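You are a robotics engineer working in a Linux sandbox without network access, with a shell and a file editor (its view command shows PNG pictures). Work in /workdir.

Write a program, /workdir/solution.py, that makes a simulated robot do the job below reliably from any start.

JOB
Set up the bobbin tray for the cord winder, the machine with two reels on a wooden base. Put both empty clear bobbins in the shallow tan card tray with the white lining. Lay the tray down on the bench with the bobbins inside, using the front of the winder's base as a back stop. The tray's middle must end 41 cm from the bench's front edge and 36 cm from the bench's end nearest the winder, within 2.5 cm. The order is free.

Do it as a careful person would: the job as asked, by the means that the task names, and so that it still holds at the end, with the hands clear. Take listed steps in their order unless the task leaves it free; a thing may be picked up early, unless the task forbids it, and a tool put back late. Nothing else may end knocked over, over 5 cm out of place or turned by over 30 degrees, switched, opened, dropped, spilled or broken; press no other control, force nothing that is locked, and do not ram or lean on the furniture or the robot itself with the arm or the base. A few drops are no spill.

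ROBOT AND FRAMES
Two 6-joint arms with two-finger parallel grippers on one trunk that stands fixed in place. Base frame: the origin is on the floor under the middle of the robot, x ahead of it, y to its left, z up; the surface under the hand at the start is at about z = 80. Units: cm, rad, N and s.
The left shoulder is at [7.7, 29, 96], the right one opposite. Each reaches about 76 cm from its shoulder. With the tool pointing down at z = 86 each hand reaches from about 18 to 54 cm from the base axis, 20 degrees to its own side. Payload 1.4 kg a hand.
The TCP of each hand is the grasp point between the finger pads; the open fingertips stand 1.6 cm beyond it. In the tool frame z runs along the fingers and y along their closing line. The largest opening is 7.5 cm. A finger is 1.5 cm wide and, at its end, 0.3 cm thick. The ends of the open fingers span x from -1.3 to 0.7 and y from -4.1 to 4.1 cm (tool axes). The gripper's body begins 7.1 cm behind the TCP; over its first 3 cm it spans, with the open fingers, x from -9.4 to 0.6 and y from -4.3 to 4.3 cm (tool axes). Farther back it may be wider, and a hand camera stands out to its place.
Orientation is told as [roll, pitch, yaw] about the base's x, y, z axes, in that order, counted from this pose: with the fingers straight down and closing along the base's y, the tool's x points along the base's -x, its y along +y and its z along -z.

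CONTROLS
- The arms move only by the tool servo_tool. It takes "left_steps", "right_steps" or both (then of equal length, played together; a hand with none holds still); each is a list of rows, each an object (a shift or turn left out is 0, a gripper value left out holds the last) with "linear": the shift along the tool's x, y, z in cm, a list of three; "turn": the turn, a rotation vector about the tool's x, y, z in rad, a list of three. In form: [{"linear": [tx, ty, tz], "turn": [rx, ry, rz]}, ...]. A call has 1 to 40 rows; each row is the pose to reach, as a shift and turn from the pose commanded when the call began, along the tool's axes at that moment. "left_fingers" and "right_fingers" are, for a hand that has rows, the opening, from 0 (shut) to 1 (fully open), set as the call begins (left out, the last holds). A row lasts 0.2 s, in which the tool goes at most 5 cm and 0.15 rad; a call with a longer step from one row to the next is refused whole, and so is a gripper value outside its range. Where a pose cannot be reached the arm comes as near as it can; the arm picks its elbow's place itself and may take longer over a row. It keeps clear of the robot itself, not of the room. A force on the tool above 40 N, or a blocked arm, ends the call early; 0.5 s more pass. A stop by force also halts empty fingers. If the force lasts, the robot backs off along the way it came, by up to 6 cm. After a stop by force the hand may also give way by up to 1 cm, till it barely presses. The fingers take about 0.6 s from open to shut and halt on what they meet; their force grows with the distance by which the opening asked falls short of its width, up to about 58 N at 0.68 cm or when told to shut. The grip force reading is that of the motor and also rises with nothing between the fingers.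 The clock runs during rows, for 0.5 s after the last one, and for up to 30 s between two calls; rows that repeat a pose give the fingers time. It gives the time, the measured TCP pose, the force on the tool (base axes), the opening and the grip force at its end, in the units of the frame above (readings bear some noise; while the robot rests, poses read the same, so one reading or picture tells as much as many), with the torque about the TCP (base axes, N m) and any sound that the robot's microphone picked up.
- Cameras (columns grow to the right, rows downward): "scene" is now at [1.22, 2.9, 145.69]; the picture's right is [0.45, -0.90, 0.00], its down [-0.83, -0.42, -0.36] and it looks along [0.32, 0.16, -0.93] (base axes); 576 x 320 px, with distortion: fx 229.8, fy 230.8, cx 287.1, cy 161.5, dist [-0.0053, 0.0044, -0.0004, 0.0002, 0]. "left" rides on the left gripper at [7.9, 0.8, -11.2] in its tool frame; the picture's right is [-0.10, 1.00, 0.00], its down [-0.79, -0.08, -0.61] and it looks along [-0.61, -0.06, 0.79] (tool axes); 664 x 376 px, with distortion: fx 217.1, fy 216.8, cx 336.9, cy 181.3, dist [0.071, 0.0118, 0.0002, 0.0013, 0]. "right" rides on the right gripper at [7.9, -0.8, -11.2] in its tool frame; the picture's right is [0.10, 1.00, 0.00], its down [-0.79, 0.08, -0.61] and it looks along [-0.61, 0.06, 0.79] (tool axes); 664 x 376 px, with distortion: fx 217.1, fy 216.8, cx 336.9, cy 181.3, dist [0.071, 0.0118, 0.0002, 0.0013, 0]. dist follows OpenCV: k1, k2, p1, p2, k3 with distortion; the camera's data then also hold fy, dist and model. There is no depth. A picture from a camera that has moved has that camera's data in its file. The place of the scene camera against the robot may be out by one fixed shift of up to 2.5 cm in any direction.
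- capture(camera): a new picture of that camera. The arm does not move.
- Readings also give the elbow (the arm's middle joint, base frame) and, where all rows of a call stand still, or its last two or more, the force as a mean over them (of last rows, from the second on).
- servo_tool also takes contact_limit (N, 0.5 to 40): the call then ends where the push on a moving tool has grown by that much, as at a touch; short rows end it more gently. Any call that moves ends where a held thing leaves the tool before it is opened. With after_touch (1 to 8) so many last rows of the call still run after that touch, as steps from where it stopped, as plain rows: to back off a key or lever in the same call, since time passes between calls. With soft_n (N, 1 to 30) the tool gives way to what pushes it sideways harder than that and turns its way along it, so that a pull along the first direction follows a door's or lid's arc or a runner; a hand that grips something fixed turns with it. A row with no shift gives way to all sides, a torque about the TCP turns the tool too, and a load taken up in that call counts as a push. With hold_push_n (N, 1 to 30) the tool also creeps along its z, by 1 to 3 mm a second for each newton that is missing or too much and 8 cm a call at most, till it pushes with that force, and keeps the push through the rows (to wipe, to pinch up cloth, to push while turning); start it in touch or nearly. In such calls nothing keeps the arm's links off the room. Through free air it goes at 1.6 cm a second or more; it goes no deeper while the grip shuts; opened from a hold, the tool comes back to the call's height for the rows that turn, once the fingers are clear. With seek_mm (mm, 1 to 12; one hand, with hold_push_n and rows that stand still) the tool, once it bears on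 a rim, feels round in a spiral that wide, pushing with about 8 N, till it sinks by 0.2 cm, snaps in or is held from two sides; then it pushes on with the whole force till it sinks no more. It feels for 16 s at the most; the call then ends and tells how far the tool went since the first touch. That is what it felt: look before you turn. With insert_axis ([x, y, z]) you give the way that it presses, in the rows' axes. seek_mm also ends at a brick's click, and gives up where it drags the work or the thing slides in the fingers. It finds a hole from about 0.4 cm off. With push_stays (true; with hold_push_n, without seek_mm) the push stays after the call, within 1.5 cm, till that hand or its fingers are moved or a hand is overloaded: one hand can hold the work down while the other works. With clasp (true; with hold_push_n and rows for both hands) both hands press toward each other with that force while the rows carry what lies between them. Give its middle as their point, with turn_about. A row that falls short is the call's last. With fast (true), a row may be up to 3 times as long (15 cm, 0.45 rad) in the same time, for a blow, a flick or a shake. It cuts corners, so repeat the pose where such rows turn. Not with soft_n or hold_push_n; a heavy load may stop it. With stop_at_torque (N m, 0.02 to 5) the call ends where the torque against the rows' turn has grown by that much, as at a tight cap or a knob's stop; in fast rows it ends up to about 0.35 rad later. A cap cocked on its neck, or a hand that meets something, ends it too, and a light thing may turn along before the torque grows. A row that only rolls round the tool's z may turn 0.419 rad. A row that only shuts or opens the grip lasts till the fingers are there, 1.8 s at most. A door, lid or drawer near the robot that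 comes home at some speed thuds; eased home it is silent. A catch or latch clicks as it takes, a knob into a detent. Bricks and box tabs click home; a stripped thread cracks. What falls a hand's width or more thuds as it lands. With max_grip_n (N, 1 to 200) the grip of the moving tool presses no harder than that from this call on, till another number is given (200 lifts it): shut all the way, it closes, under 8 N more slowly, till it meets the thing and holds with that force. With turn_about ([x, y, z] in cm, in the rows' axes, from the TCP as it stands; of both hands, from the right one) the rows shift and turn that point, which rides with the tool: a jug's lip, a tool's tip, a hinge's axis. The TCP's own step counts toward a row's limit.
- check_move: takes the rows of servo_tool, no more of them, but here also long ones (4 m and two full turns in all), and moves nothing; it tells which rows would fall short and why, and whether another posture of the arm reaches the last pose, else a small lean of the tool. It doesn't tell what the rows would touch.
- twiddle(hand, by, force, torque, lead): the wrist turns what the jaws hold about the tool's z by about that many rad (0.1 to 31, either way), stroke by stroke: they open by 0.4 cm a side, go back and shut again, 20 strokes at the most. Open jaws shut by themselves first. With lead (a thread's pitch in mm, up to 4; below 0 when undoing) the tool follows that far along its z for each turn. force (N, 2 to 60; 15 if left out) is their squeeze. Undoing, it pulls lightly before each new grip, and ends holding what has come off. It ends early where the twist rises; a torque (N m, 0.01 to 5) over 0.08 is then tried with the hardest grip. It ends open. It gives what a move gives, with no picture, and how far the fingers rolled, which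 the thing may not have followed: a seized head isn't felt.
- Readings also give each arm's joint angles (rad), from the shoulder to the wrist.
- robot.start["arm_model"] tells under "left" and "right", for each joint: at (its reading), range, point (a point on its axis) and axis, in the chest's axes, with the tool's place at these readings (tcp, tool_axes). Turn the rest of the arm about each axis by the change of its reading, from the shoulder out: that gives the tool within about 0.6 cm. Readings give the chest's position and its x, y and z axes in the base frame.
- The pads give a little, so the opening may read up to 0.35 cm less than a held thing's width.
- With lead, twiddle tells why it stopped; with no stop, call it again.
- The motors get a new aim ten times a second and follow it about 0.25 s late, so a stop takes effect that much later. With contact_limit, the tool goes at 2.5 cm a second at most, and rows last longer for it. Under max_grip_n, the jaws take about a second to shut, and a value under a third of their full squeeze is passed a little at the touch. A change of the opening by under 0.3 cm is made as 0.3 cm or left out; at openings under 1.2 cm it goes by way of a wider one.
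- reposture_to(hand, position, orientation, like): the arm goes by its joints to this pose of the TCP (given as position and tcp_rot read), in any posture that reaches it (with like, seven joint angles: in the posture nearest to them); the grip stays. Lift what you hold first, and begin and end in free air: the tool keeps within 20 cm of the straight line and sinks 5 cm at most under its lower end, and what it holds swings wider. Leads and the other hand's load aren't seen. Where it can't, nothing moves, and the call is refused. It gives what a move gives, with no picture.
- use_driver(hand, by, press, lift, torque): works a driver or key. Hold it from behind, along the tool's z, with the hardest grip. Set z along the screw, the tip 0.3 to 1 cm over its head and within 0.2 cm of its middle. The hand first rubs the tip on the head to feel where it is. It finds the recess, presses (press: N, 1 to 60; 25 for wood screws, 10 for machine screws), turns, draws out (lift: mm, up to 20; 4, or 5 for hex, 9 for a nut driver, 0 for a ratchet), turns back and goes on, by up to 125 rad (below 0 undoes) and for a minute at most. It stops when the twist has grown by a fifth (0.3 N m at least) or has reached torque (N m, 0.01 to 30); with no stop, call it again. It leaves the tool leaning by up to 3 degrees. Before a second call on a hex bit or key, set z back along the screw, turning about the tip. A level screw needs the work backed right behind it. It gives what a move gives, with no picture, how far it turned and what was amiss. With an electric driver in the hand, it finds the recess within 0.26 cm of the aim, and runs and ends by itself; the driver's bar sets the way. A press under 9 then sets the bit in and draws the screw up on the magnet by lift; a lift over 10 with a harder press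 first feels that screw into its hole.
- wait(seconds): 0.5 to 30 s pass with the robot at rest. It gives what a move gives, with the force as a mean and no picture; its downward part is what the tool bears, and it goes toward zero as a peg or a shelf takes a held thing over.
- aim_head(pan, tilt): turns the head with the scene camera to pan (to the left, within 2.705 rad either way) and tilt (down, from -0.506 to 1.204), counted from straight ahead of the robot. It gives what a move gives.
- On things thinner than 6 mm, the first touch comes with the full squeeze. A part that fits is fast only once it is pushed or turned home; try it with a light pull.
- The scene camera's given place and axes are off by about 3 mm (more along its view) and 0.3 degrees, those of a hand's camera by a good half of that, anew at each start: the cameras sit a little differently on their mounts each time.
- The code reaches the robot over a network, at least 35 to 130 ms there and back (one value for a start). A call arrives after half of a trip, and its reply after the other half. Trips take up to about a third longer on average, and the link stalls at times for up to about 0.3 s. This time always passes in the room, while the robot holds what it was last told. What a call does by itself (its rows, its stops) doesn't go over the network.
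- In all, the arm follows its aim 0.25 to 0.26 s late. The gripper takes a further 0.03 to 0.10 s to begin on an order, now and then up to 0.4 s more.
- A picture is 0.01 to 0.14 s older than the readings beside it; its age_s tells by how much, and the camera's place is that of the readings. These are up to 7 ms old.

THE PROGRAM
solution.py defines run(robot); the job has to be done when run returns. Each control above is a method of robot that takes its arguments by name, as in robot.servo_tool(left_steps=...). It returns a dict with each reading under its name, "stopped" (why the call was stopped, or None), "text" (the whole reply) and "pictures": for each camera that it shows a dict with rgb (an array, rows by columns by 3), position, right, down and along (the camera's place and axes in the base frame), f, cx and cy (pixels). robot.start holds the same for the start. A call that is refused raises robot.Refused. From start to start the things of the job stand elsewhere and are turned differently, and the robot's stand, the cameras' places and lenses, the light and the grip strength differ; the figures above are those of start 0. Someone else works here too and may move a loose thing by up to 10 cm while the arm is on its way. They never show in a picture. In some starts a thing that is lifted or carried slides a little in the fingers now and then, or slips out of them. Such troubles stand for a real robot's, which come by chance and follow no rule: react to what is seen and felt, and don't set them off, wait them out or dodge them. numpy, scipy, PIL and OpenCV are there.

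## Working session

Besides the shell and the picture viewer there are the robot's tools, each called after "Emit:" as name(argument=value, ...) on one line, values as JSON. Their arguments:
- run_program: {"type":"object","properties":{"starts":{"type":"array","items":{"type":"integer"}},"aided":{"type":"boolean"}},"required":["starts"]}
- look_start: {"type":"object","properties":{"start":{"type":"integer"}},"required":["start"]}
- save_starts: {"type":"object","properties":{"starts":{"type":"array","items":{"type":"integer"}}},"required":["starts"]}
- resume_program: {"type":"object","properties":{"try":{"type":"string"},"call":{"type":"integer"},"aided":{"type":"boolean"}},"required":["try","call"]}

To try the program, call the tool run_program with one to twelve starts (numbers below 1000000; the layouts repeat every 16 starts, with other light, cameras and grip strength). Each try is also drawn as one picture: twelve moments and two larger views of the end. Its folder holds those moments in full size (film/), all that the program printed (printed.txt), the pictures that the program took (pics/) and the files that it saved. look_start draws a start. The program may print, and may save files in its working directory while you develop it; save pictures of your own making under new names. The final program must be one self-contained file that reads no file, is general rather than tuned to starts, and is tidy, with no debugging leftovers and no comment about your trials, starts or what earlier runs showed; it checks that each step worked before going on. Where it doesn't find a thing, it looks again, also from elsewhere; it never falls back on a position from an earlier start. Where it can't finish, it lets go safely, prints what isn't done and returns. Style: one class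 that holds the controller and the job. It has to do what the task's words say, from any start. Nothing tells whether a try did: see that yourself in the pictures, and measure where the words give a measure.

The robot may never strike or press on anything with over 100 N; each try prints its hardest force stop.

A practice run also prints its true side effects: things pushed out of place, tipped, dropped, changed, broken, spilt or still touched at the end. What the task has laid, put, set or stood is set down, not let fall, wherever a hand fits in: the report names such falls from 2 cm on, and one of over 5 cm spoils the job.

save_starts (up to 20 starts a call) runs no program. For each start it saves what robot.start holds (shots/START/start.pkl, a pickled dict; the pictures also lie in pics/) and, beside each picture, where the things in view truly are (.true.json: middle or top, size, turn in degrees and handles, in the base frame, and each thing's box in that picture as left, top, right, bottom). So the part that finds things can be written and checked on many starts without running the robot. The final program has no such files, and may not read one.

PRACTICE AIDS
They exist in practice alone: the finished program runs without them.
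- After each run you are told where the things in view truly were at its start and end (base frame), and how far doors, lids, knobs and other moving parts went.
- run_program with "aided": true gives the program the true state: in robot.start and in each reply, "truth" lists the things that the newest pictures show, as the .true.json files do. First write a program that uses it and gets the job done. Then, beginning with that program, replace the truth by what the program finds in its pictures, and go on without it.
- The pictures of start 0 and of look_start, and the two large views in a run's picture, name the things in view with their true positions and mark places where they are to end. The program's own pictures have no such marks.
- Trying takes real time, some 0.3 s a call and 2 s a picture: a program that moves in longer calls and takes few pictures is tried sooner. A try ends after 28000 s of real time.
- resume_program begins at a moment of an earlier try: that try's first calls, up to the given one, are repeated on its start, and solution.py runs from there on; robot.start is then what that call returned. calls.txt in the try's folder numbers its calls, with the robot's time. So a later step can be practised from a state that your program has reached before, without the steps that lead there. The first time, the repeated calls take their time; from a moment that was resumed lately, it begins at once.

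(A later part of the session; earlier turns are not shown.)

```bash
cd /workdir && sed -n 1,520p solution.py
```

```text
"""Puts both empty bobbins into the card tray and lays the tray against the winder's base.

Things are found by fitting their rendered shapes to the blue-yellow tint of a picture, which
shading does not change. All places are kept in the scene camera's frame; a look at the tray tells
each hand how its readings differ from that frame. Units: cm, N, and degrees unless said otherwise.
"""
from itertools import product
from types import SimpleNamespace

import cv2
import numpy as np
from scipy.ndimage import map_coordinates, maximum_filter
from scipy.spatial.transform import Rotation
from scipy.special import expit

# The job and its things.
BENCH_Z = 80.0
FROM_FRONT, FROM_END, TOLERANCE = 41.0, 36.0, 2.5
TRAY_HALF, TRAY_HEIGHT, CARD = np.array([5.25, 8.65]), 3.75, 0.25
BOBBIN_LENGTH, FLANGE_RADIUS, FLANGE_THICKNESS, CORE_RADIUS = 4.4, 1.45, 0.5, 0.75
# The crank handles need so much room before the winder's base, except this near to its middle.
CRANK_ROOM, BETWEEN_CRANKS = 4.0, 8.0

# Blue tint of each surface over that of the bench, and how far a pixel may differ from it.
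LINING_TINT, INNER_WALL_TINT, OUTER_WALL_TINT = 0.22, -0.17, -0.13
FLANGE_TINT, CORE_SHARE, TINT_NOISE = 0.22, 0.35, 0.04
# How much bluer a bobbin makes the card and the lining, and how much darker the lining.
TINT_ON_CARD, TINT_ON_LINING, SHADE_ON_LINING = 0.15, 0.035, 0.5

# How well a bobbin's shape must match a picture.
SURE_MATCH, LIKELY_MATCH, INSIDE_MATCH = 0.87, 0.8, 0.38

# The robot. A finger's corners are in tool axes, with y counted from its pad.
SIDE = {"left": 1, "right": -1}
POINTING_DOWN = np.diag([-1.0, 1.0, -1.0])
FULL_GAP, ELBOW = 7.5, 3
FINGER = np.array([[x, y, z] for z, xs, thickness in ((1.7, (-1.0, 1.0), 0.4),
                                                       (-6.6, (-6.5, 1.0), 2.8))
                   for x in xs for y in (0.0, thickness)])
BODY = np.array([*product((-9.4, -6.0, -2.5, 1.0), np.linspace(-4.6, 4.6, 5), (-7.0, -12.0)),
                 *product((-14.0,), (-3.5, 0.0, 3.5), (-14.5,))])
HAND_CAMERA = np.array(list(product((5.5, 7.8, 10.0), (-2.8, 0.0, 2.8), (-9.0, -11.0, -13.0))))
GRIPPER_TOP_ROW = 250
SHOULDER, PARKED = np.array([7.7, 29.0]), np.array([27.0, 38.0, 102.0])
TRAVEL_Z, TALLEST, EASY_X = 97.0, 14.0, 42.0
INWARD_DRIFT = 0.02  # how far a hand strays from its own side for each cm that it reaches ahead
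FLAT_PITCH = 40  # from here on the camera of a hand at the bench is too low to see things on it

# Where to look from: the head's pan and tilt (rad), then a left hand's x, y and yaw.
HEAD_AIMS = ((0.0, 1.0), (0.45, 1.0), (-0.45, 1.0))
HAND_AIMS = ((32, 20, 0), (46, 20, 0), (50, 8, -60), (32, 0, -20), (48, -4, -40))

BOBBIN_TOUCH_N, BOBBIN_GRIP_N, TRAY_GRIP_N = 6, 15, 30
FINGER_ROOM = 2.4  # how much wider than a thing the fingers open to come and go
ROUNDS = 14

UP = np.array([0.0, 0.0, 1.0])
CELL = 0.4
PLAN_X, PLAN_Y = np.arange(8.0, 95.0, CELL), np.arange(-65.0, 65.0, CELL)
PLAN = np.dstack(np.meshgrid(PLAN_X, PLAN_Y, indexing="ij"))


# ---------------------------------------------------------------------------------- geometry

def frame(place=(0, 0, 0), axes=np.eye(3)):
    matrix = np.eye(4)
    matrix[:3, :3], matrix[:3, 3] = axes, place
    return matrix


def turn(axes, *angles):
    return Rotation.from_euler(axes, np.squeeze(angles), degrees=True).as_matrix()


def pointing(pitch, yaw):
    """Tool axes with the fingers raised forward from straight down, then turned to the left."""
    return turn("yz", -pitch, yaw) @ POINTING_DOWN


def place_of(pose):
    return pose[:3, 3]


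def yaw_of(pose):
    return np.degrees(np.arctan2(-pose[0, 1], pose[1, 1]))


def pitch_of(pose):
    return np.degrees(np.arccos(np.clip(-pose[2, 2], -1, 1)))


def difference(a, b):
    """The distance and the angle between two poses."""
    return (np.linalg.norm(place_of(a) - place_of(b)),
            np.degrees(Rotation.from_matrix(a[:3, :3] @ b[:3, :3].T).magnitude()))


def offset_by(pose, offset):
    """A pose shifted by the offset, and turned by it about its own origin."""
    return frame(place_of(pose) + place_of(offset), offset[:3, :3] @ pose[:3, :3])


def at_height(pose, z):
    return shifted(pose, (z - pose[2, 3]) * UP)


def on_bench(pose):
    return frame([*place_of(pose)[:2], BENCH_Z], turn("z", yaw_of(pose)))


def backed_off(pose, z):
    """A tool pose drawn back along the fingers to the height z."""
    return pose @ frame([0, 0, (z - pose[2, 3]) / pose[2, 2]])


def shifted(pose, by):
    return frame(by) @ pose


def carry_over(pose, points):
    return np.asarray(points) @ pose[:3, :3].T + pose[:3, 3]


def wrapped(angle, period=360):
    return (angle + period / 2) % period - period / 2


def rectangle(half, z):
    return np.c_[np.array([[-1, -1], [1, -1], [1, 1], [-1, 1]]) * half, np.full(4, z)]


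def rings(radius, apart):
    """Points on two circles round the z axis."""
    return np.array([[radius * np.cos(a), radius * np.sin(a), z] for z in (-apart / 2, apart / 2)
                     for a in np.linspace(0, 2 * np.pi, 12, endpoint=False)])


def finger_corners(gap, side):
    return (FINGER + [0, gap / 2, 0]) * [1, side, 1]


# ---------------------------------------------------------------------------------- pictures

def make_view(picture, correction, tool=None, gap=0.0):
    """A picture with each pixel's ray, its tints over the bench's, and the gripper masked out."""
    u, _, vt = np.linalg.svd(np.array([picture[key] for key in ("right", "down", "along")]).T)
    view = SimpleNamespace(
        camera=correction @ frame(picture["position"], u @ vt), focal=picture["f"],
        dist=np.array(picture["dist"], float),
        lens=np.array([[picture["f"], 0, picture["cx"]], [0, picture["fy"], picture["cy"]],
                       [0, 0, 1]]))
    height, width = picture["rgb"].shape[:2]
    pixels = np.dstack(np.meshgrid(np.arange(width), np.arange(height))).astype(np.float32)
    flat = cv2.undistortPointsIter(pixels.reshape(-1, 1, 2), view.lens, view.dist, None, None,
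                                   (cv2.TERM_CRITERIA_COUNT, 15, 0)).reshape(height, width, 2)
    rays = np.dstack([flat, np.ones((height, width))]) @ view.camera[:3, :3].T
    view.rays = rays / np.linalg.norm(rays, axis=2, keepdims=True)

    clear = np.ones((height, width), np.uint8)
    if tool is not None:
        clear[GRIPPER_TOP_ROW:] = 0
        for side in (1, -1):
            outline = project(view, carry_over(tool, finger_corners(gap, side)))
            cv2.fillConvexPoly(clear, cv2.convexHull(outline.astype(np.int32)), 0)
    view.clear = cv2.erode(clear, np.ones((7, 7), np.uint8)) > 0

    logs = np.log(picture["rgb"].astype(np.float32) + 4)
    ground = ground_of(view, BENCH_Z)
    ahead = view.clear & (np.abs(ground[..., :2] - [48, -5]) < [20, 35]).all(axis=2)
    sample = ahead if ahead.sum() > 500 else view.clear
    view.blue = over_commonest(logs[..., 2] - logs[..., :2].mean(axis=2), sample)
    view.red = over_commonest(logs[..., 0] - logs[..., 1], sample)
    view.light = logs.mean(axis=2) - np.median(logs.mean(axis=2)[sample])
    blue, red, light = (cv2.GaussianBlur(a, (0, 0), 1.2) for a in (view.blue, view.red, view.light))
    view.bare = view.clear & (np.abs(blue) < 0.07) & (np.abs(red) < 0.07) & (light > -1.0)
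    view.wood = view.clear & (red - 0.3 * blue > 0.2) & (blue < -0.15)
    foreign = view.wood | (np.abs(red + 0.3 * blue) > 0.1) | (np.abs(blue) > 0.45) | (light < -1.2)
    view.usable = view.clear & ~maximum_filter(foreign, 3)
    return view


def over_commonest(image, where):
    values = cv2.blur(image, (5, 5))[where]
    counts, edges = np.histogram(values, np.arange(-1.5, 1.5, 0.02))
    peak = edges[np.convolve(counts, np.ones(3), "same").argmax()] + 0.01
    return image - np.float32(np.median(values[np.abs(values - peak) < 0.05]))


def project(view, points):
    """Pixels of points; those far to the side of the camera or behind it fall outside."""
    local = carry_over(np.linalg.inv(view.camera), points)
    depth = np.maximum(local[..., 2], 0.4 * np.linalg.norm(local[..., :2], axis=-1) + 1e-6)
    x, y = local[..., 0] / depth, local[..., 1] / depth
    k1, k2, p1, p2, k3 = view.dist
    r2 = x * x + y * y
    gain = 1 + r2 * (k1 + r2 * (k2 + r2 * k3))
    bent = np.stack([x * gain + 2 * p1 * x * y + p2 * (r2 + 2 * x * x),
                     y * gain + 2 * p2 * x * y + p1 * (r2 + 2 * y * y)], axis=-1)
    return bent * np.diag(view.lens)[:2] + view.lens[:2, 2]


def ground_of(view, z):
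    """Where each pixel's ray meets the level z."""
    origin = place_of(view.camera)
    return origin + view.rays * ((z - origin[2]) / np.minimum(view.rays[..., 2:], -1e-3))


def read_at(view, image, points, outside=0.0):
    pixels = project(view, points)
    return map_coordinates(image.astype(np.float32), [pixels[..., 1], pixels[..., 0]], order=1,
                           cval=outside)


def from_above(view, image, z, outside=0.0):
    """The image as it would lie on the level z, on the grid PLAN."""
    return read_at(view, image, np.dstack([PLAN, np.full(PLAN.shape[:2], z)]), outside)


def blur_within(image, mask, sigma):
    weight = mask.astype(np.float32)
    return (cv2.GaussianBlur(image.astype(np.float32) * weight, (0, 0), sigma)
            / np.maximum(cv2.GaussianBlur(weight, (0, 0), sigma), 1e-3))


def disc(radius):
    return cv2.getStructuringElement(cv2.MORPH_ELLIPSE, (2 * round(radius) + 1,) * 2)


def peaks_of(image, above, apart):
    """Row and column of each local maximum over a level, the highest first."""
    found = np.argwhere((image == maximum_filter(image, apart)) & (image > above))
    return found[np.argsort(-image[tuple(found.T)])]


def fit(model, seen, values, prior, spread, step, rounds):
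    """Robust Gauss-Newton fit of model(values) to the seen tints, held to a prior by spread."""
    for _ in range(rounds):
        drawn = model(values)
        error = seen - drawn
        slopes = np.array([(model(values + d) - drawn) / d.sum() for d in np.diag(step)])
        weighted = slopes / (TINT_NOISE ** 2 + error ** 2) * min(1.0, 150 / len(seen))
        change = np.linalg.solve(weighted @ slopes.T + np.diag(spread ** -2.0),
                                 weighted @ error + (prior - values) / spread ** 2)
        values = values + change
        if (np.abs(change) < 0.3 * step).all():
            break
    return values


# ---------------------------------------------------------------------------------- the tray

def tray_depths(view, tray, rays):
    """How many pixels each ray lies inside the tray's outline, its mouth and its seen lining."""
    def depth_in_hull(corners, pairs):
        sights = carry_over(tray, corners) - place_of(view.camera)
        normals = np.cross(sights[pairs[0]], sights[pairs[1]])
        normals /= np.linalg.norm(normals, axis=1, keepdims=True) + 1e-12
        normals *= np.sign(normals @ sights.mean(axis=0))[:, None]
        bounding = normals[(normals @ sights.T).min(axis=1) > -1e-6]
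        return view.focal * np.minimum.reduce([rays @ n for n in bounding] or [rays[..., 0] - 9])

    box = np.vstack([rectangle(TRAY_HALF, 0), rectangle(TRAY_HALF, TRAY_HEIGHT)])
    mouth = depth_in_hull(rectangle(TRAY_HALF - CARD, TRAY_HEIGHT), np.triu_indices(4, 1))
    floor = depth_in_hull(rectangle(TRAY_HALF - CARD, CARD), np.triu_indices(4, 1))
    return depth_in_hull(box, np.triu_indices(8, 1)), mouth, np.minimum(mouth, floor)


def tray_tint(view, tray, rays, blur, tints):
    outline, mouth, lining = (expit(d / (0.6 * blur)) for d in tray_depths(view, tray, rays))
    return tints @ np.array([lining, mouth - lining, outline - mouth]).reshape(3, -1)


def fit_tray(view, guess, rise, tilt):
    """The tray near a guess, free to rise and to tilt by about so much; None if out of sight."""
    def pose(values):
        return frame(place_of(guess) + values[:3], turn("xyz", *values[3:6]) @ guess[:3, :3])

    values = prior = np.r_[np.zeros(6), LINING_TINT, INNER_WALL_TINT, OUTER_WALL_TINT]
    spread = np.array([5, 5, rise, tilt, tilt, 20, 0.03, 0.03, 0.03])
    step = np.array([0.03, 0.03, 0.03, 0.15, 0.15, 0.15, 0.01, 0.01, 0.01])
    scale = view.focal / np.linalg.norm(place_of(guess) - place_of(view.camera))
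    for blur in np.maximum(np.array([0.9, 0.5, 0.25, 0.1]) * scale, 0.7):
        depths = np.array(tray_depths(view, pose(values), view.rays))
        band = np.flatnonzero(view.usable & (np.abs(depths).min(axis=0) < 2.5 * blur + 1.5)
                              & (depths[0] > -2.5 * blur - 1.5))
        if len(band) < 150:
            return None
        band = band[::1 + len(band) // 2500]
        rays = view.rays.reshape(-1, 3)[band]
        seen = blur_within(view.blue, view.usable, blur).ravel()[band]

        def model(v):
            return tray_tint(view, pose(v), rays, np.hypot(blur, 0.9), v[6:])
        values = fit(model, seen, values, prior, spread, step, 10)
    match = 1 - np.abs(seen - model(values)).sum() / np.abs(seen - np.median(seen)).sum()
    return SimpleNamespace(pose=pose(values), tints=values[6:], match=match)


def tray_guesses(view):
    """A pose for each white patch of about the lining's size with card around it."""
    middle = BENCH_Z + TRAY_HEIGHT / 2
    tint = from_above(view, blur_within(view.blue, view.usable, 0.8) * view.usable, middle)
    count, labels = cv2.connectedComponents((tint > LINING_TINT / 2).astype(np.uint8))
    for label in range(1, count):
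        patch = labels == label
        if not 25 < patch.sum() * CELL ** 2 < 200:
            continue
        around = (cv2.dilate(patch.astype(np.uint8), np.ones((9, 9), np.uint8)) > 0) & ~patch
        if (tint[around] < OUTER_WALL_TINT / 2).mean() > 0.12:
            centre, sides, angle = cv2.minAreaRect(PLAN[patch].astype(np.float32))
            yaw = wrapped(angle + (90 if sides[0] > sides[1] else 0), 180)
            yield frame([*centre, BENCH_Z], turn("z", yaw))


def find_tray(view, rise, tilt, expected=None):
    best = None if expected is None else fit_tray(view, expected, rise, tilt)
    if best is None or best.match < 0.7:
        fits = [best] + [fit_tray(view, guess, rise, tilt) for guess in tray_guesses(view)]
        best = max(filter(None, fits), key=lambda found: found.match, default=None)
    return best if best is not None and best.match > 0.55 else None


# ---------------------------------------------------------------------------------- the bobbins

def height_of_middle(lying):
    return FLANGE_RADIUS if lying else BOBBIN_LENGTH / 2


def bobbin_pose(place, yaw, lying):
    """The bobbin's own frame, with z along its axis; a lying one's axis is y turned by yaw."""
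    return frame(place, turn("xz", 90 * lying, yaw))


def width_of(bobbin):
    """A bobbin's width between the fingers: across a flange, or end to end if it lies."""
    return BOBBIN_LENGTH if bobbin.lying else 2 * FLANGE_RADIUS


def draw_bobbin(view, pose, corner, shape, blur):
    """How much of each pixel of a window the bobbin covers; the clear core counts for less."""
    fine = int(np.clip(160 // max(shape), 2, 6))
    angles = np.linspace(0, 2 * np.pi, 20, endpoint=False)
    ends = np.array([1, 1, -1, -1]) * BOBBIN_LENGTH / 2 - np.array([0, 1, -1, 0]) * FLANGE_THICKNESS
    circles = np.array([[np.c_[r * np.cos(angles), r * np.sin(angles), np.full(20, z)]
                         for z in ends] for r in (FLANGE_RADIUS, CORE_RADIUS)])
    rims, bores = ((project(view, carry_over(pose, circles)) - corner + 0.5) * fine - 0.5) * 16

    def filled(points):
        image = np.zeros(np.array(shape) * fine, np.uint8)
        hull = cv2.convexHull(points.reshape(-1, 2).round().astype(np.int32))
        return cv2.fillConvexPoly(image, hull, 255, cv2.LINE_8, 4)

    cover = filled(bores) & int(255 * CORE_SHARE)
    for a, b in ((0, 1), (2, 3)):
        cover |= filled(rims[[a, b]]) & ~(filled(bores[a]) & filled(bores[b]))
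    cover = cv2.resize(cover.astype(np.float32) / 255, shape[::-1], interpolation=cv2.INTER_AREA)
    return cv2.GaussianBlur(cover, (0, 0), blur)


def fit_bobbin(view, backdrop, unhidden, place, yaw, lying, rise):
    """A standing or lying bobbin near a place, and how much of the tint there it explains."""
    height = height_of_middle(lying)
    values = prior = np.array([place[0], place[1], BENCH_Z + height, yaw, FLANGE_TINT, 0.0])
    scale = view.focal / np.linalg.norm(values[:3] - place_of(view.camera))
    around = project(view, values[:3] + np.vstack([rectangle(4, -height), rectangle(4, height)]))
    corner = np.maximum(around.min(axis=0), 0).astype(int)
    window = np.s_[corner[1]:max(0, int(around[:, 1].max())),
                   corner[0]:max(0, int(around[:, 0].max()))]
    unhidden, behind = unhidden[window], backdrop[window]
    usable = view.usable[window] & unhidden
    if usable.sum() < 60:
        return None

    def cover(v, blur):
        return draw_bobbin(view, bobbin_pose(v[:3], v[3], lying), corner, usable.shape, blur)

    spread = np.array([3, 3, rise, 60 if lying else 0.01, 0.05, 0.03])
    step = np.array([0.4 / scale, 0.4 / scale, 0.4 / scale, 3, 0.01, 0.01])
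    for blur in np.maximum(np.array([0.6, 0.25, 0.05]) * scale, 0.5):
        near = usable & (cover(values, max(blur + 0.2 * scale, 0.6 * scale)) > 0.02)
        if near.sum() < 40:
            return None
        seen = blur_within(view.blue[window] - behind, usable, blur)[near]

        def model(v):
            return v[5] + cover(v, np.hypot(blur, 0.8))[near] * (v[4] - 0.5 * behind[near])
        values = fit(model, seen, values, prior, spread, step, 8)
    covered = cover(values, 0.6)
    if (covered[usable].sum() < max(0.4 * covered.sum(), 0.9 * covered[unhidden].sum(), 5)
            or not read_at(view, np.ones_like(backdrop), values[None, :3])[0]
            or not 0.12 < values[4] < 0.36 or abs(values[5]) > 0.08):
        return None
    match = 1 - ((seen - model(values)) ** 2).mean() / seen.var()
    return SimpleNamespace(place=values[:3], yaw=values[3], lying=lying, match=match)


def tray_backdrop(view, tray):
    return tray_tint(view, tray.pose, view.rays, 1.0, tray.tints).reshape(view.blue.shape)


def beyond_walls(tray, points):
    """How far points lie outside the tray's near, right, far and left wall."""
    local = carry_over(np.linalg.inv(tray), points)[..., :2]
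    return np.concatenate([-local - TRAY_HALF, local - TRAY_HALF], axis=-1)


def find_bobbins(view, tray, rise, near=np.array([30.0, 0.0]), within=55.0):
    """The bobbins on the bench round a place, the likeliest first."""
    backdrop = tray_backdrop(view, tray)
    beside_tray = view.clear & (tray_depths(view, tray.pose, view.rays)[0] < -1.0)
    camera_sides = beyond_walls(tray.pose, place_of(view.camera)) > 0
    extra = np.maximum(view.blue - backdrop, 0) * view.usable * (backdrop < LINING_TINT / 2)
    layers = sum(from_above(view, extra, BENCH_Z + z) for z in (0.3, 2.0, 4.0)) / 3
    shown, bench, pale = (from_above(view, mask, BENCH_Z + 2) for mask in (
        beside_tray, beside_tray & view.bare, beside_tray & view.usable & ~view.bare))
    places = [PLAN[tuple(cell)]
              for cell in peaks_of(cv2.GaussianBlur(layers, (0, 0), 1.1 / CELL), 0.04, 7)]
    places = [place for place in places if np.linalg.norm(place - near[:2]) < within]
    found = []
    for place in [near[:2]] + places:
        around = within_of(place, 5.5) & ~within_of(place, 4.0)
        if pale[around].mean() > 0.4 or bench[around].sum() < 0.3 * shown[around].sum() + 10:
            continue
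        sides = beyond_walls(tray.pose, [*place, BENCH_Z]) > 0
        unhidden = view.clear if (sides & camera_sides).any() else beside_tray
        fits = [fit_bobbin(view, backdrop, unhidden, place, 0, False, rise)]
        if fits[0] is None or fits[0].match < 0.88:
            fits += [fit_bobbin(view, backdrop, unhidden, place, yaw, True, rise)
                     for yaw in (0, 45, 90, 135)]
        found += sorted(filter(None, fits), key=lambda bobbin: -bobbin.match)[:1]
    bobbins = []
    for bobbin in sorted(found, key=lambda bobbin: -bobbin.match):
        if (bobbin.match > 0.6 and beyond_walls(tray.pose, bobbin.place).max() > 0.3
                and all(np.linalg.norm(bobbin.place - b.place) > 2.5 for b in bobbins)):
            bobbins.append(bobbin)
    return bobbins


def find_bobbins_inside(view, tray):
    """The bobbins in the tray, as poses in the tray's own frame."""
    outline, mouth, lining = tray_depths(view, tray.pose, view.rays)
    scale = view.focal / np.linalg.norm(place_of(tray.pose) - place_of(view.camera))
    known = view.usable & (np.abs([outline, mouth, lining]).min(axis=0) > 1 + 0.15 * scale)
    on_lining = known & (lining > 0)
    if not on_lining.any():
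        return []

    def spots(image):
        image = np.where(on_lining, blur_within(image, on_lining, 0.15 * scale), 9)
        image = cv2.morphologyEx(image, cv2.MORPH_TOPHAT, disc(1.5 * scale))
        return image - np.median(image[on_lining])

    faint = spots(view.blue) / TINT_ON_LINING + spots(-view.light) / SHADE_ON_LINING
    strong = blur_within(view.blue - tray_backdrop(view, tray), known & ~on_lining, 0.15 * scale)
    evidence = np.clip(np.where(on_lining, faint, strong / TINT_ON_CARD), -0.5, 1)

    flanges = rings((FLANGE_RADIUS + CORE_RADIUS) / 2, BOBBIN_LENGTH - FLANGE_THICKNESS)
    poses = []
    for lying, yaw in [(False, 0)] + [(True, yaw) for yaw in range(0, 180, 30)]:
        pose = bobbin_pose([0, 0, CARD + height_of_middle(lying)], yaw, lying)
        room = TRAY_HALF - CARD - carry_over(pose, flanges)[:, :2].max(axis=0)
        poses += [shifted(pose, [x, y, 0]) for x in np.linspace(-room[0], room[0], 25)
                  for y in np.linspace(-room[1], room[1], 45)]
    poses = np.array(poses)
    shape = np.vstack([flanges, np.outer(np.linspace(-1.4, 1.4, 5), UP)])
    points = carry_over(tray.pose, shape @ poses[:, :3, :3].transpose(0, 2, 1)
                        + poses[:, None, :3, 3])
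    weight = np.where(points[..., 2] > place_of(tray.pose)[2] + TRAY_HEIGHT,
                      read_at(view, known, points), read_at(view, known & (mouth > 0), points))
    found, free = [], np.ones(len(poses), bool)
    while len(found) < 2:
        support = (weight * read_at(view, evidence, points)).sum(axis=1)
        score = free * support / (weight.sum(axis=1) + 4)
        best = (score * (1 + 0.2 * poses[:, 2, 2])).argmax()
        if score[best] < INSIDE_MATCH:
            break
        found.append(poses[best])
        free &= np.linalg.norm(poses[:, :2, 3] - poses[best, :2, 3], axis=1) > 1.8 * FLANGE_RADIUS
        hull = cv2.convexHull(project(view, points[best]).astype(np.int32))
        cv2.fillConvexPoly(evidence, hull, 0)
        cv2.polylines(evidence, [hull], True, 0, int(scale))
    return found


# ---------------------------------------------------------------------------------- the bench

def find_edge(view, start, heading, length):
    """Where the bare bench first ends in a line of some length, going from start toward a heading.

    Gives the line's outward normal and its distance from the origin along that, or None.
    """
    out, along = np.arange(2.0, 70.0, 0.2), np.arange(-60.0, 60.0, 0.5)
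    light = cv2.GaussianBlur(np.exp(view.light), (0, 0), 0.7)
    angles, support = heading + np.arange(-10, 10.1, 0.5), []
    for angle in angles:
        normal, tangent, _ = turn("z", angle).T
        points = start + out[:, None, None] * normal + along[:, None] * tangent
        level, bare = read_at(view, light, points, np.nan), read_at(view, view.bare, points)
        drop = np.nan_to_num((level[6:-4] - level[10:]) / level[:-10])
        support.append(np.pad((np.tanh(drop / 0.25) * bare[:-10]).sum(axis=1) * 0.5, (8, 2)))
    lengths, best_angles = np.max(support, axis=0), angles[np.argmax(support, axis=0)]
    edges = peaks_of(lengths, max(length, lengths.max() / 3), 21)
    if not len(edges):
        return None
    normal = turn("z", best_angles[edges.min()])[:, 0]
    return normal, normal @ start + out[edges.min()]


def find_winder(view, tray):
    """The middle of the front of the nearest wide wooden thing behind the tray, or None."""
    wood = (from_above(view, view.wood, BENCH_Z) > 0.5) & (PLAN[..., 0] > place_of(tray)[0])
    wood = cv2.morphologyEx(wood.astype(np.uint8), cv2.MORPH_OPEN, disc(2))
    _, labels, boxes, _ = cv2.connectedComponentsWithStats(wood)
    wide = [label for label in range(1, len(boxes)) if boxes[label, cv2.CC_STAT_WIDTH] * CELL > 20]
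    if not wide:
        return None
    x, y = PLAN[labels == min(wide, key=lambda label: boxes[label, cv2.CC_STAT_TOP])].T
    front = y[x < x.min() + 4]
    return np.array([x.min(), (front.min() + front.max()) / 2, BENCH_Z])
```

```bash
cd /workdir && sed -n 521,900p solution.py
```

```text
def find_goal(view, tray):
    """The tray's pose at the asked place and against the base, and the winder's place."""
    winder = find_winder(view, tray)
    if winder is None:
        return None
    front = find_edge(view, place_of(tray), 180, 30)
    foot = find_edge(view, winder - [7, 0, 0], 0, 12)
    ends = list(filter(None, (find_edge(view, place_of(tray), side, 30) for side in (90, -90))))
    if front is None or foot is None or not ends:
        return None
    end = min(ends, key=lambda edge: edge[1] - edge[0] @ winder)
    middle = np.linalg.solve([front[0], end[0], UP],
                             [front[1] - FROM_FRONT, end[1] - FROM_END, BENCH_Z])
    to_stop = foot[1] - foot[0] @ middle - TRAY_HALF[0]
    if abs(to_stop) > 2 * TOLERANCE:
        return None
    goal = frame(middle, turn("z", np.degrees(np.arctan2(-front[0][1], -front[0][0]))))
    return goal, goal @ frame([np.clip(to_stop, 0.5 - TOLERANCE, TOLERANCE - 0.5), 0, 0]), winder


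def clutter_heights(view):
    """For each cell of PLAN, the highest that a thing standing there could be, by this view."""
    taken = cv2.morphologyEx(np.uint8(~view.bare), cv2.MORPH_CLOSE, np.ones((5, 5), np.uint8))
    maybe = [from_above(view, taken, BENCH_Z + z, 1.0) > 0.5 for z in np.arange(TALLEST)]
    return cv2.dilate(np.logical_and.accumulate(maybe).sum(axis=0).astype(np.float32), disc(1))


def height_at(heights, points):
    cells = (points[..., :2] - PLAN[0, 0]) / CELL
    return map_coordinates(heights, [cells[..., 0], cells[..., 1]], order=1)


def within_of(place, radius):
    return np.linalg.norm(PLAN - place[:2], axis=2) < radius


# ---------------------------------------------------------------------------------- the arms

def gripper_points(gap):
    tips, roots = np.split(finger_corners(gap, 1), 2)
    finger = np.linspace(tips, roots, 7).reshape(-1, 3)
    return np.vstack([finger, finger * [1, -1, 1], BODY, HAND_CAMERA])


def crowding(heights, pose, points):
    """How deep the tool's points would lie in what may stand on the bench, allowing for a lean."""
    slack, points = 0.15 * np.linalg.norm(points, axis=1), carry_over(pose, points)
    tops = height_at(heights, points)
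    depths = BENCH_Z + tops + np.minimum(slack, tops) - points[:, 2]
    return 0.35 * np.linalg.norm(np.maximum(depths, 0))


def solve_arm(model, pose):
    """Joint angles that bring the tool to a pose given in the chest's axes, or None."""
    rest, points, axes = (np.array(model[key], float) for key in ("at", "point", "axis"))
    low, high = np.array(model["range"], float).T
    angles = rest.copy()
    for _ in range(30):
        chain, lines = np.eye(4), []
        for point, axis, change in zip(points, axes, angles - rest):
            lines.append((carry_over(chain, point), chain[:3, :3] @ axis))
            rotation = cv2.Rodrigues(axis * change)[0]
            chain = chain @ frame(point - rotation @ point, rotation)
        tool = chain @ frame(model["tcp"], np.array(model["tool_axes"]).T)
        error = np.r_[place_of(pose) - place_of(tool),
                      20 * cv2.Rodrigues(pose[:3, :3] @ tool[:3, :3].T)[0].ravel()]
        if np.linalg.norm(error) < 0.1:
            return angles
        pivots, directions = np.array(lines).transpose(1, 0, 2)
        slopes = np.hstack([np.cross(directions, place_of(tool) - pivots), 20 * directions])
        change = np.linalg.solve(slopes @ slopes.T + np.eye(len(rest)), slopes @ error)
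        angles = np.clip(angles + change * min(1, 0.5 / np.abs(change).max()), low, high)
    return None


# ---------------------------------------------------------------------------------- the job

class Setback(Exception):
    """A step that did not work; the job goes on from a new look at the bench."""


class BobbinTrayJob:
    def __init__(self, robot):
        self.robot, self.readings = robot, robot.start
        self.arms = robot.start["arm_model"]
        self.chest = frame(robot.start["chest position"], np.array(robot.start["chest axes"]).T)
        self.offset = {hand: np.eye(4) for hand in SIDE}  # shift of the TCP, and turn about it
        self.scene_offset = np.eye(4)
        self.calibrated = set()
        self.working = None  # the hand that has looked into the tray since the last survey
        self.goal = self.stop = self.winder = self.tray = self.heights = None
        self.inside, self.loose = [], []
        self.doubted = []  # places where something only looked like a bobbin
        self.grasps = []

    # ------------------------------------------------------------------------------ moving

    def pose_as_read(self, hand):
        axes = Rotation.from_euler("xyz", self.readings[f"{hand}_tcp_rot"]).as_matrix()
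        return frame(self.readings[f"{hand}_position"], axes @ POINTING_DOWN)

    def pose(self, hand):
        return offset_by(self.pose_as_read(hand), self.offset[hand])

    def to_readings(self, hand, pose):
        return offset_by(pose, frame(-place_of(self.offset[hand]), self.offset[hand][:3, :3].T))

    def gap(self, hand):
        return self.readings[f"{hand}_finger_gap"]

    def step_to(self, hand, pose):
        """The shift and the turn, in the tool's axes, from the measured pose to another."""
        step = np.linalg.inv(self.pose_as_read(hand)) @ self.to_readings(hand, pose)
        return place_of(step), Rotation.from_matrix(step[:3, :3]).as_rotvec()

    def near_cranks(self, pose):
        body = carry_over(pose, BODY)
        room = CRANK_ROOM * (np.abs(body[:, 1] - self.winder[1]) > BETWEEN_CRANKS)
        return (beyond_walls(self.stop, body)[:, 2] + room).max() > 0

    def reaches(self, hand, *poses):
        """Whether the hand takes these poses with ease, clear of the winder and of the trunk."""
        low, high = np.array(self.arms[hand]["range"]).T
        for pose in poses:
            if self.winder is not None and self.near_cranks(pose):
                return False
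            angles = solve_arm(self.arms[hand],
                               np.linalg.inv(self.chest) @ self.to_readings(hand, pose))
            if (angles is None or angles[ELBOW] < low[ELBOW] + 0.6
                    or np.minimum(angles - low, high - angles)[high > low].min() < 0.05):
                return False
        steps = [self.step_to(hand, shifted(pose, [-1.2, 0, 0])) for pose in poses]
        verdict = self.robot.check_move(**{f"{hand}_steps": [
            {"linear": shift.tolist(), "turn": rotation.tolist()} for shift, rotation in steps]})
        return "fall short" not in verdict["text"]

    def servo(self, **arguments):
        try:
            self.readings = self.robot.servo_tool(**arguments)
        except self.robot.Refused as refusal:
            raise Setback(f"a move was refused: {refusal}") from refusal
        if self.readings["stopped"]:
            raise Setback(f"a move was stopped: {self.readings['stopped']}")

    def glide(self, hand, target, speed):
        """One smooth move by the step from the measured pose to the target."""
        shift, rotation = self.step_to(hand, target)
        rows = max(np.linalg.norm(shift) / speed, np.linalg.norm(rotation) / 0.09)
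        shares = np.linspace(0, 1, min(int(rows) + 3, 41))[1:]
        self.servo(**{f"{hand}_steps": [
            {"linear": (share * shift).tolist(), "turn": (share * rotation).tolist()}
            for share in shares ** 2 * (3 - 2 * shares)]})

    def move(self, hand, target, within=1.5, speed=3.0, give=0.6, tries=4):
        """Goes to a pose and takes up the soft joints' lag; it may end a further give short."""
        miss = np.inf
        for _ in range(tries):
            self.glide(hand, target, speed)
            before, (miss, angle) = miss, difference(self.pose(hand), target)
            blocked = miss > min(max(0.75 * before, 1.0), 4.5)
            if blocked or miss < within and angle < 4 * within:
                break
        if miss > within + give:
            raise Setback(f"the {hand} hand stayed {miss:.1f} cm short of a pose")

    def set_fingers(self, hand, gap, force=200):
        self.servo(**{f"{hand}_steps": [{}] * 4, f"{hand}_fingers": min(gap / FULL_GAP, 1.0)},
                   max_grip_n=force)

    def check_hold(self, hand, least, most):
        if not least < self.gap(hand) < most:
            raise Setback(f"the {hand} hand doesn't hold what it should (gap {self.gap(hand)} cm)")

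    def set_down(self, hand, pose):
        """Goes level to above a pose, then down till the bench takes the load."""
        self.move(hand, at_height(pose, place_of(self.pose(hand))[2]), within=1.0, speed=1.5)
        self.move(hand, pose, within=0.35, speed=1.0, give=1.2, tries=2)

    def withdraw(self, hand):
        """Draws a hand back along its fingers to the height where it travels."""
        if place_of(self.pose(hand))[2] < BENCH_Z + 5:
            self.move(hand, shifted(self.pose(hand), [-0.4, 0, 2]), within=0.9, speed=1.0)
        if place_of(self.pose(hand))[2] < TRAVEL_Z - 2:
            high = backed_off(self.pose(hand), TRAVEL_Z)
            high[0, 3] = max(high[0, 3], PARKED[0])
            pitch, yaw = pitch_of(high), yaw_of(high)
            leans = [(abs(more), frame(place_of(high), pointing(pitch + more, yaw)))
                     for more in (0, 10, -10, 20, 30)]
            _, pose = self.cheapest(hand, leans)
            self.move(hand, high if pose is None else pose, within=2.5, speed=2.0)

    def park(self):
        """Takes both hands up, then aside, out of the scene camera's way."""
        self.working = None
        for hand, side in SIDE.items():
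            parked = frame(PARKED * [1, side, 1], pointing(20, 15 * side))
            if difference(self.pose(hand), parked)[0] > 5:
                self.withdraw(hand)
                self.move(hand, parked, within=3.0)
                self.set_fingers(hand, FULL_GAP)

    # ------------------------------------------------------------------------------ looking

    def look(self, camera):
        picture = self.robot.capture(camera=camera)["pictures"][camera]
        if camera == "scene":
            return make_view(picture, self.scene_offset)
        tool = self.pose(camera)
        return make_view(picture, tool @ np.linalg.inv(self.pose_as_read(camera)), tool,
                         self.gap(camera))

    def look_around(self):
        """Views of the bench from the head, then from each hand, for as long as they are asked."""
        self.park()
        for pan, tilt in HEAD_AIMS:
            self.readings = self.robot.aim_head(pan=pan, tilt=tilt)
            yield "scene", self.look("scene")
        for hand, side in SIDE.items():
            for x, y, yaw in HAND_AIMS:
                pose = frame([x, y * side, TRAVEL_Z + 3], pointing(20, yaw * side))
                if self.reaches(hand, pose):
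                    self.move(hand, pose)
                    yield hand, self.look(hand)
            self.park()

    def survey(self):
        """Finds the tray, the goal if it isn't known yet, the clutter and the loose bobbins."""
        for camera, view in self.look_around():
            settled = camera == "scene" and self.goal is not None
            tray = find_tray(view, 0.02 if settled else 1.5, 0.1 if camera == "scene" else 6,
                             self.tray and self.tray.pose)
            if tray is None:
                continue
            level = on_bench(tray.pose)
            if camera == "scene":
                levelling = frame(place_of(level) - place_of(tray.pose))
            else:
                levelling = level @ np.linalg.inv(tray.pose)
            view.camera, view.rays = levelling @ view.camera, view.rays @ levelling[:3, :3].T
            tray.pose = level
            if self.goal is None and not self.take_goal(view, level, camera, levelling):
                continue
            self.tray, self.heights = tray, clutter_heights(view)
            self.loose = find_bobbins(view, tray, 0.05)
            if len(self.loose) > 2 and self.loose[1].match > SURE_MATCH:
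                self.doubted += [other.place for other in self.loose[2:]]
            return
        raise Setback("the tray, the winder or the bench's edges were not found")

    def take_goal(self, view, tray, camera, levelling):
        found = find_goal(view, tray)
        if found is None:
            return False
        self.goal, self.stop, self.winder = found
        if camera == "scene":
            self.scene_offset = levelling
        return True

    def calibrate(self, hand):
        """Sets the hand's offset so that its camera sees the tray where the survey did."""
        view = self.look(hand)
        seen = find_tray(view, 1.5, 6, self.tray.pose)
        if seen is None:
            raise Setback("the tray is not where it was")
        read = self.pose_as_read(hand)
        true = self.tray.pose @ np.linalg.inv(seen.pose) @ self.pose(hand)
        offset = frame(place_of(true) - place_of(read), true[:3, :3] @ read[:3, :3].T)
        known = hand in self.calibrated
        shift, angle = difference(offset, self.offset[hand] if known else np.eye(4))
        if shift > (2.0 if known else 5.0) or angle > (5 if known else 12):
            self.calibrated.discard(hand)
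            raise Setback("the tray has been moved")
        self.offset[hand] = offset
        self.calibrated.add(hand)
        return view, seen

    def hover(self, hand, place, yaw):
        """Brings a hand to the height where it travels, pointing at a place at about that yaw."""
        heights, options = self.obstacles(), []
        for pitch, more in product((15, 25, 35, 45), range(-60, 61, 15)):
            pose = backed_off(frame(place, pointing(pitch, yaw + more)), TRAVEL_Z)
            options.append(((pitch + abs(more) / 2) / 20
                            + crowding(heights, pose, gripper_points(FULL_GAP)), pose))
        _, pose = self.cheapest(hand, options)
        if pose is None:
            raise Setback(f"the {hand} hand can't look down on a thing")
        self.move(hand, pose)

    def work_with(self, hand):
        """Brings a hand over the tray, to calibrate it and to see what lies inside."""
        if hand != self.working:
            self.park()
            self.hover(hand, place_of(self.tray.pose) + TRAY_HEIGHT / 2 * UP,
                       np.clip(yaw_of(self.tray.pose), -30, 30))
            self.inside = find_bobbins_inside(*self.calibrate(hand))
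            self.working = hand

    def spot_bobbin(self, hand, near, within, least):
        """The loose bobbin that the hand's camera sees near a place, and that view."""
        view = self.look(hand)
        tray = fit_tray(view, self.tray.pose, 0.5, 1.5)
        if tray is None or tray.match < 0.55:
            tray = self.tray
        for bobbin in find_bobbins(view, tray, 0.3, near, within + 1.5):
            if bobbin.match > least and np.linalg.norm(bobbin.place - near) < within:
                return bobbin, view
        raise Setback("no bobbin is where one was expected")

    def promise(self, bobbin):
        """A bobbin's match, less for each doubt about its place."""
        return bobbin.match - 0.18 * sum(np.linalg.norm(bobbin.place - p) < 2 for p in self.doubted)

    def likeliest(self, bobbins, least):
        return max((b for b in bobbins if self.promise(b) > least), key=self.promise, default=None)

    def search_bobbin(self):
        for camera, view in self.look_around():
            tray = find_tray(view, 0.5, 0.1 if camera == "scene" else 3, self.tray.pose)
            bobbin = self.likeliest(find_bobbins(view, tray or self.tray, 0.3), LIKELY_MATCH)
            if bobbin:
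                return bobbin
        return self.likeliest(self.loose, 0.55)

    # ------------------------------------------------------------------------------ planning

    def obstacles(self, apart_from=None, walls=True):
        """Heights over PLAN that the gripper should keep above, with a margin round each thing."""
        heights = self.heights.copy()
        ground = np.dstack([PLAN, np.full(heights.shape, BENCH_Z)])
        beyond = beyond_walls(self.tray.pose, ground).max(axis=2)
        heights[beyond < 1.2] = 0
        if apart_from is not None:
            heights[within_of(apart_from.place, 3.4)] = 0
        heights[np.abs(beyond) < CELL] = TRAY_HEIGHT * walls
        for bobbin in self.inside:
            for end in carry_over(self.tray.pose @ bobbin, [[0, 0, -1.0], [0, 0, 1.0]]):
                heights[within_of(end, FLANGE_RADIUS)] = 2 * place_of(bobbin)[2] - CARD
        heights[beyond_walls(self.stop, ground)[..., 2] > -0.5] = TALLEST
        return cv2.dilate(heights, disc(0.8 / CELL))

    def cheapest(self, hand, options, rises=(0,)):
        """The first of (cost, pose) by cost that the hand reaches, raised by each of the rises."""
        for cost, pose in sorted(options, key=lambda option: option[0]):
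            if self.reaches(hand, *(shifted(pose, rise * UP) for rise in rises)):
                return cost, pose
        return np.inf, None

    def repeats(self, grasp, distance, angle):
        """How many grasps like this one were tried before."""
        return sum(np.less(difference(grasp, old), (distance, angle)).all() for old in self.grasps)

    def plan_pick(self, hand, bobbin, pitch):
        heights = self.obstacles(apart_from=bobbin)
        place = bobbin.place + (0.75 if bobbin.lying else 1.7) * UP  # a flange amid the pads
        natural = np.degrees(np.arctan2(*(place[:2] - SHOULDER * [1, SIDE[hand]])[::-1]))
        yaws = wrapped(bobbin.yaw + np.array([0, 180])) if bobbin.lying else range(-90, 91, 10)
        points, options = gripper_points(width_of(bobbin) + FINGER_ROOM), []
        for yaw in yaws:
            pose = frame(place, pointing(pitch, yaw))
            options.append((abs(yaw - 0.7 * natural) / 60 + self.repeats(pose, 2, 25)
                            + crowding(heights, pose, points), pose))
        return self.cheapest(hand, options, rises=(6, 0))

    def plan_put(self, hand, bobbin, grasp):
        """Where in the tray to put a bobbin that is held as by the grasp."""
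        heights = self.obstacles()
        held = np.linalg.inv(grasp) @ bobbin_pose(bobbin.place, bobbin.yaw, bobbin.lying)
        points = np.vstack([carry_over(held, rings(FLANGE_RADIUS, BOBBIN_LENGTH)),
                            gripper_points(width_of(bobbin) + FINGER_ROOM)])
        side = np.sign(carry_over(np.linalg.inv(self.tray.pose), bobbin.place)[1])
        options = []
        for x, y, yaw in product((0, -1.5, 1.5), np.arange(-4.5, 4.6, 0.75), range(-60, 61, 20)):
            place = [*carry_over(self.tray.pose, [x, y, 0])[:2], place_of(grasp)[2] + CARD]
            pose = frame(place, pointing(pitch_of(grasp), yaw))
            options.append(((abs(x) + abs(abs(y) - 3)) / 3 + 0.2 * (y * side < 0)
                            + abs(yaw - yaw_of(self.tray.pose)) / 60
                            + crowding(heights, pose, points), pose))
        return self.cheapest(hand, options, rises=(6, 0))
```

```bash
cd /workdir && sed -n 901,1400p solution.py; wc -l solution.py
```

```text
    def plan_bobbin(self, bobbin, hands):
        """The hand and the grasp that bring a bobbin into the tray most freely."""
        stretch = {hand: np.linalg.norm(bobbin.place[:2] - SHOULDER * [1, SIDE[hand]])
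                   for hand in hands}
        least, best = np.inf, None
        for pitch, hand in product((15, 30, 45, 50), sorted(hands, key=stretch.get)):
            cost = (pitch - 15) / 15 + (stretch[hand] - min(stretch.values())) / 20
            if cost < least:
                more, grasp = self.plan_pick(hand, bobbin, pitch)
                if cost + more < least:
                    cost += more + self.plan_put(hand, bobbin, grasp)[0]
                    if cost < least:
                        least, best = cost, (hand, grasp)
        if best is None:
            raise Setback("a bobbin is out of reach")
        return best

    def plan_tray(self):
        """A hand, its grasp of an end wall, and the place to which it can carry the tray so."""
        heights, points, plans = self.obstacles(walls=False), gripper_points(CARD + FINGER_ROOM), []
        for hand, end, x, pitch in product(SIDE, (1, -1), (-2, -0.5), (25, 35, 40, 45, 50)):
            hold = frame([x, end * (TRAY_HALF[1] - CARD / 2), 2.6], pointing(pitch, 0))
            grasp = self.tray.pose @ hold
            cost = (crowding(heights, grasp, points) + abs(pitch - 41) / 10 + (x + 2) / 3
                    + (end != SIDE[hand]) + (hand == "right") / 2)
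            plans.append((cost + self.repeats(grasp, 3, 3), hand, hold))
        on_the_way = self.stop @ frame([EASY_X - place_of(self.stop)[0], 0, 0])
        for place in (self.stop, on_the_way):
            for _, hand, hold in sorted(plans, key=lambda plan: plan[0]):
                grasp, put = self.tray.pose @ hold, place @ frame([1, 0, 0]) @ hold
                if self.reaches(hand, shifted(grasp, 8 * UP), grasp, shifted(put, 3 * UP), put):
                    return hand, grasp, place
        raise Setback("no hand reaches both the tray and its place")

    # ------------------------------------------------------------------------------ the steps

    def bring_bobbin(self, bobbin):
        self.park()
        try:
            hand, _ = self.plan_bobbin(bobbin, SIDE)
        except Setback:
            self.doubted.append(bobbin.place)
            raise
        self.work_with(hand)
        bobbin, grasp = self.pick_bobbin(hand, self.confirm_bobbin(hand, bobbin))
        try:
            self.carry_bobbin(hand, bobbin, grasp)
        except Setback:
            if self.gap(hand) > 1.0:
                self.set_down(hand, grasp)
            raise
        finally:
            self.set_fingers(hand, max(self.gap(hand), 1.0) + FINGER_ROOM, BOBBIN_GRIP_N)

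    def confirm_bobbin(self, hand, bobbin):
        """Makes sure from above that a thing is an empty bobbin, and gives its place anew."""
        self.doubted.append(bobbin.place)
        _, grasp = self.plan_bobbin(bobbin, [hand])
        self.hover(hand, place_of(grasp), yaw_of(grasp))
        bobbin, view = self.spot_bobbin(hand, bobbin.place, 4.0, 0.75)
        self.doubted.pop()
        self.heights = np.minimum(self.heights, clutter_heights(view))
        return bobbin

    def pick_bobbin(self, hand, bobbin):
        """Closes in on a bobbin with a look at each stage, and grips it."""
        _, grasp = self.plan_bobbin(bobbin, [hand])
        self.grasps.append(grasp)
        self.set_fingers(hand, width_of(bobbin) + FINGER_ROOM)
        self.move(hand, shifted(grasp, 5 * UP), within=0.5)
        for tolerance in (1.5, 1.0) if pitch_of(grasp) < FLAT_PITCH else (1.5,):
            seen, _ = self.spot_bobbin(hand, bobbin.place, tolerance, 0.62)
            if seen.lying != bobbin.lying:
                raise Setback("a bobbin has toppled")
            grasp, bobbin = shifted(grasp, seen.place - bobbin.place), seen
            if difference(self.pose(hand), grasp)[0] > 0.35:
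                self.move(hand, grasp, within=0.3, speed=1.0)
        self.set_fingers(hand, 0, BOBBIN_TOUCH_N)
        self.set_fingers(hand, 0, BOBBIN_GRIP_N)
        return bobbin, self.pose(hand)

    def carry_bobbin(self, hand, bobbin, grasp):
        """Takes a gripped bobbin low over the tray's wall and down to its floor."""
        self.check_hold(hand, 1.0, 5.0)
        for _ in range(3):
            _, put = self.plan_put(hand, bobbin, grasp)
            if put is None:
                break
            way = np.linspace(place_of(self.pose(hand)), place_of(put), 40)
            heights = cv2.dilate(self.obstacles(apart_from=bobbin), disc(1.0 / CELL))
            z = place_of(grasp)[2] + max(height_at(heights, way).max(), TRAY_HEIGHT) + 1.0
            self.move(hand, at_height(self.pose(hand), z), within=0.4, speed=1.5)
            self.move(hand, at_height(put, z), within=0.8, speed=2.0)
            self.check_hold(hand, 1.0, 5.0)
            seen = find_tray(self.look(hand), 0.5, 2, self.tray.pose)
            if seen is None:
                break
            shift, angle = difference(seen.pose, self.tray.pose)
            if shift < 1.5 and angle < 8:
                self.set_down(hand, shifted(put, place_of(seen.pose) - place_of(self.tray.pose)
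                                            - 0.2 * UP))
                return
            self.tray.pose = on_bench(seen.pose)
        raise Setback("the tray is not where the bobbin can be put in")

    def bring_tray(self):
        hand, grasp, place = self.plan_tray()
        self.work_with(hand)
        self.set_fingers(hand, CARD + FINGER_ROOM)
        self.move(hand, shifted(grasp, [-1, 0, 8]), within=0.5)
        self.calibrate(hand)
        self.grasps.append(grasp)
        self.move(hand, shifted(grasp, 3.5 * UP), within=0.3, speed=1.0)
        self.move(hand, grasp, within=0.22, speed=1.0)
        self.set_fingers(hand, 0, TRAY_GRIP_N)
        grasp = self.pose(hand)
        try:
            self.carry_tray(hand, np.linalg.inv(self.tray.pose) @ grasp, place)
        except Setback:
            if self.gap(hand) > 0.1:
                self.set_down(hand, at_height(self.pose(hand), place_of(grasp)[2]))
            raise
        finally:
            self.set_fingers(hand, CARD + FINGER_ROOM, TRAY_GRIP_N)

    def carry_tray(self, hand, hold, place):
        """Takes the gripped tray sideways, then ahead, lays it down and slides it to its place."""
        start = min(place_of(np.linalg.inv(place) @ self.tray.pose)[0], -2)
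        place = place @ frame([0, -start * INWARD_DRIFT * SIDE[hand], 0])
        self.check_hold(hand, 0.1, 0.7)
        self.move(hand, shifted(self.pose(hand), 3 * UP), within=0.8, speed=1.0)
        for x in (start, -2):
            self.move(hand, place @ frame([x, 0, 2.8]) @ hold, within=1.0, speed=1.2)
            self.check_hold(hand, 0.1, 0.7)
        self.set_down(hand, place @ frame([-2, 0, -0.2]) @ hold)
        against = at_height(place @ frame([0.7, 0, 0]) @ hold, place_of(self.pose(hand))[2])
        self.move(hand, against, within=0.4, speed=0.5, give=2.0, tries=2)

    def tray_is_home(self):
        x, y, _ = place_of(np.linalg.inv(self.stop) @ self.tray.pose)
        return abs(x) < 0.9 and abs(y) < 1.2 and difference(self.tray.pose, self.stop)[1] < 5

    def fill_step(self):
        """Brings one more bobbin if the tray lacks one and one is found; tells whether it did."""
        bobbin = self.likeliest(self.loose, SURE_MATCH)
        if bobbin is None:
            self.work_with(self.plan_tray()[0])
            if len(self.inside) == 2:
                return False
            bobbin = self.likeliest(self.loose, LIKELY_MATCH) or self.search_bobbin()
            if bobbin is None:
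                return False
        self.bring_bobbin(bobbin)
        return True

    def run(self):
        for _ in range(ROUNDS):
            try:
                self.survey()
                if self.fill_step():
                    continue
                if self.tray_is_home():
                    break
                self.bring_tray()
            except Setback as setback:
                print(f"Setback: {setback}.")
        self.finish()

    def finish(self):
        try:
            self.survey()
        except Setback as setback:
            print(f"Not checked: {setback}.")
        if len(self.inside) < 2:
            print(f"Not done: {len(self.inside)} of the 2 bobbins seen in the tray.")
        if self.tray is None or not self.tray_is_home():
            print("Not done: the tray is not at its place against the winder's base.")
        elif len(self.inside) == 2:
            miss = difference(self.tray.pose, self.goal)[0]
            print(f"Done: both bobbins are in the tray, {miss:.1f} cm from the asked place.")


def run(robot):
    BobbinTrayJob(robot).run()
1084 solution.py
```

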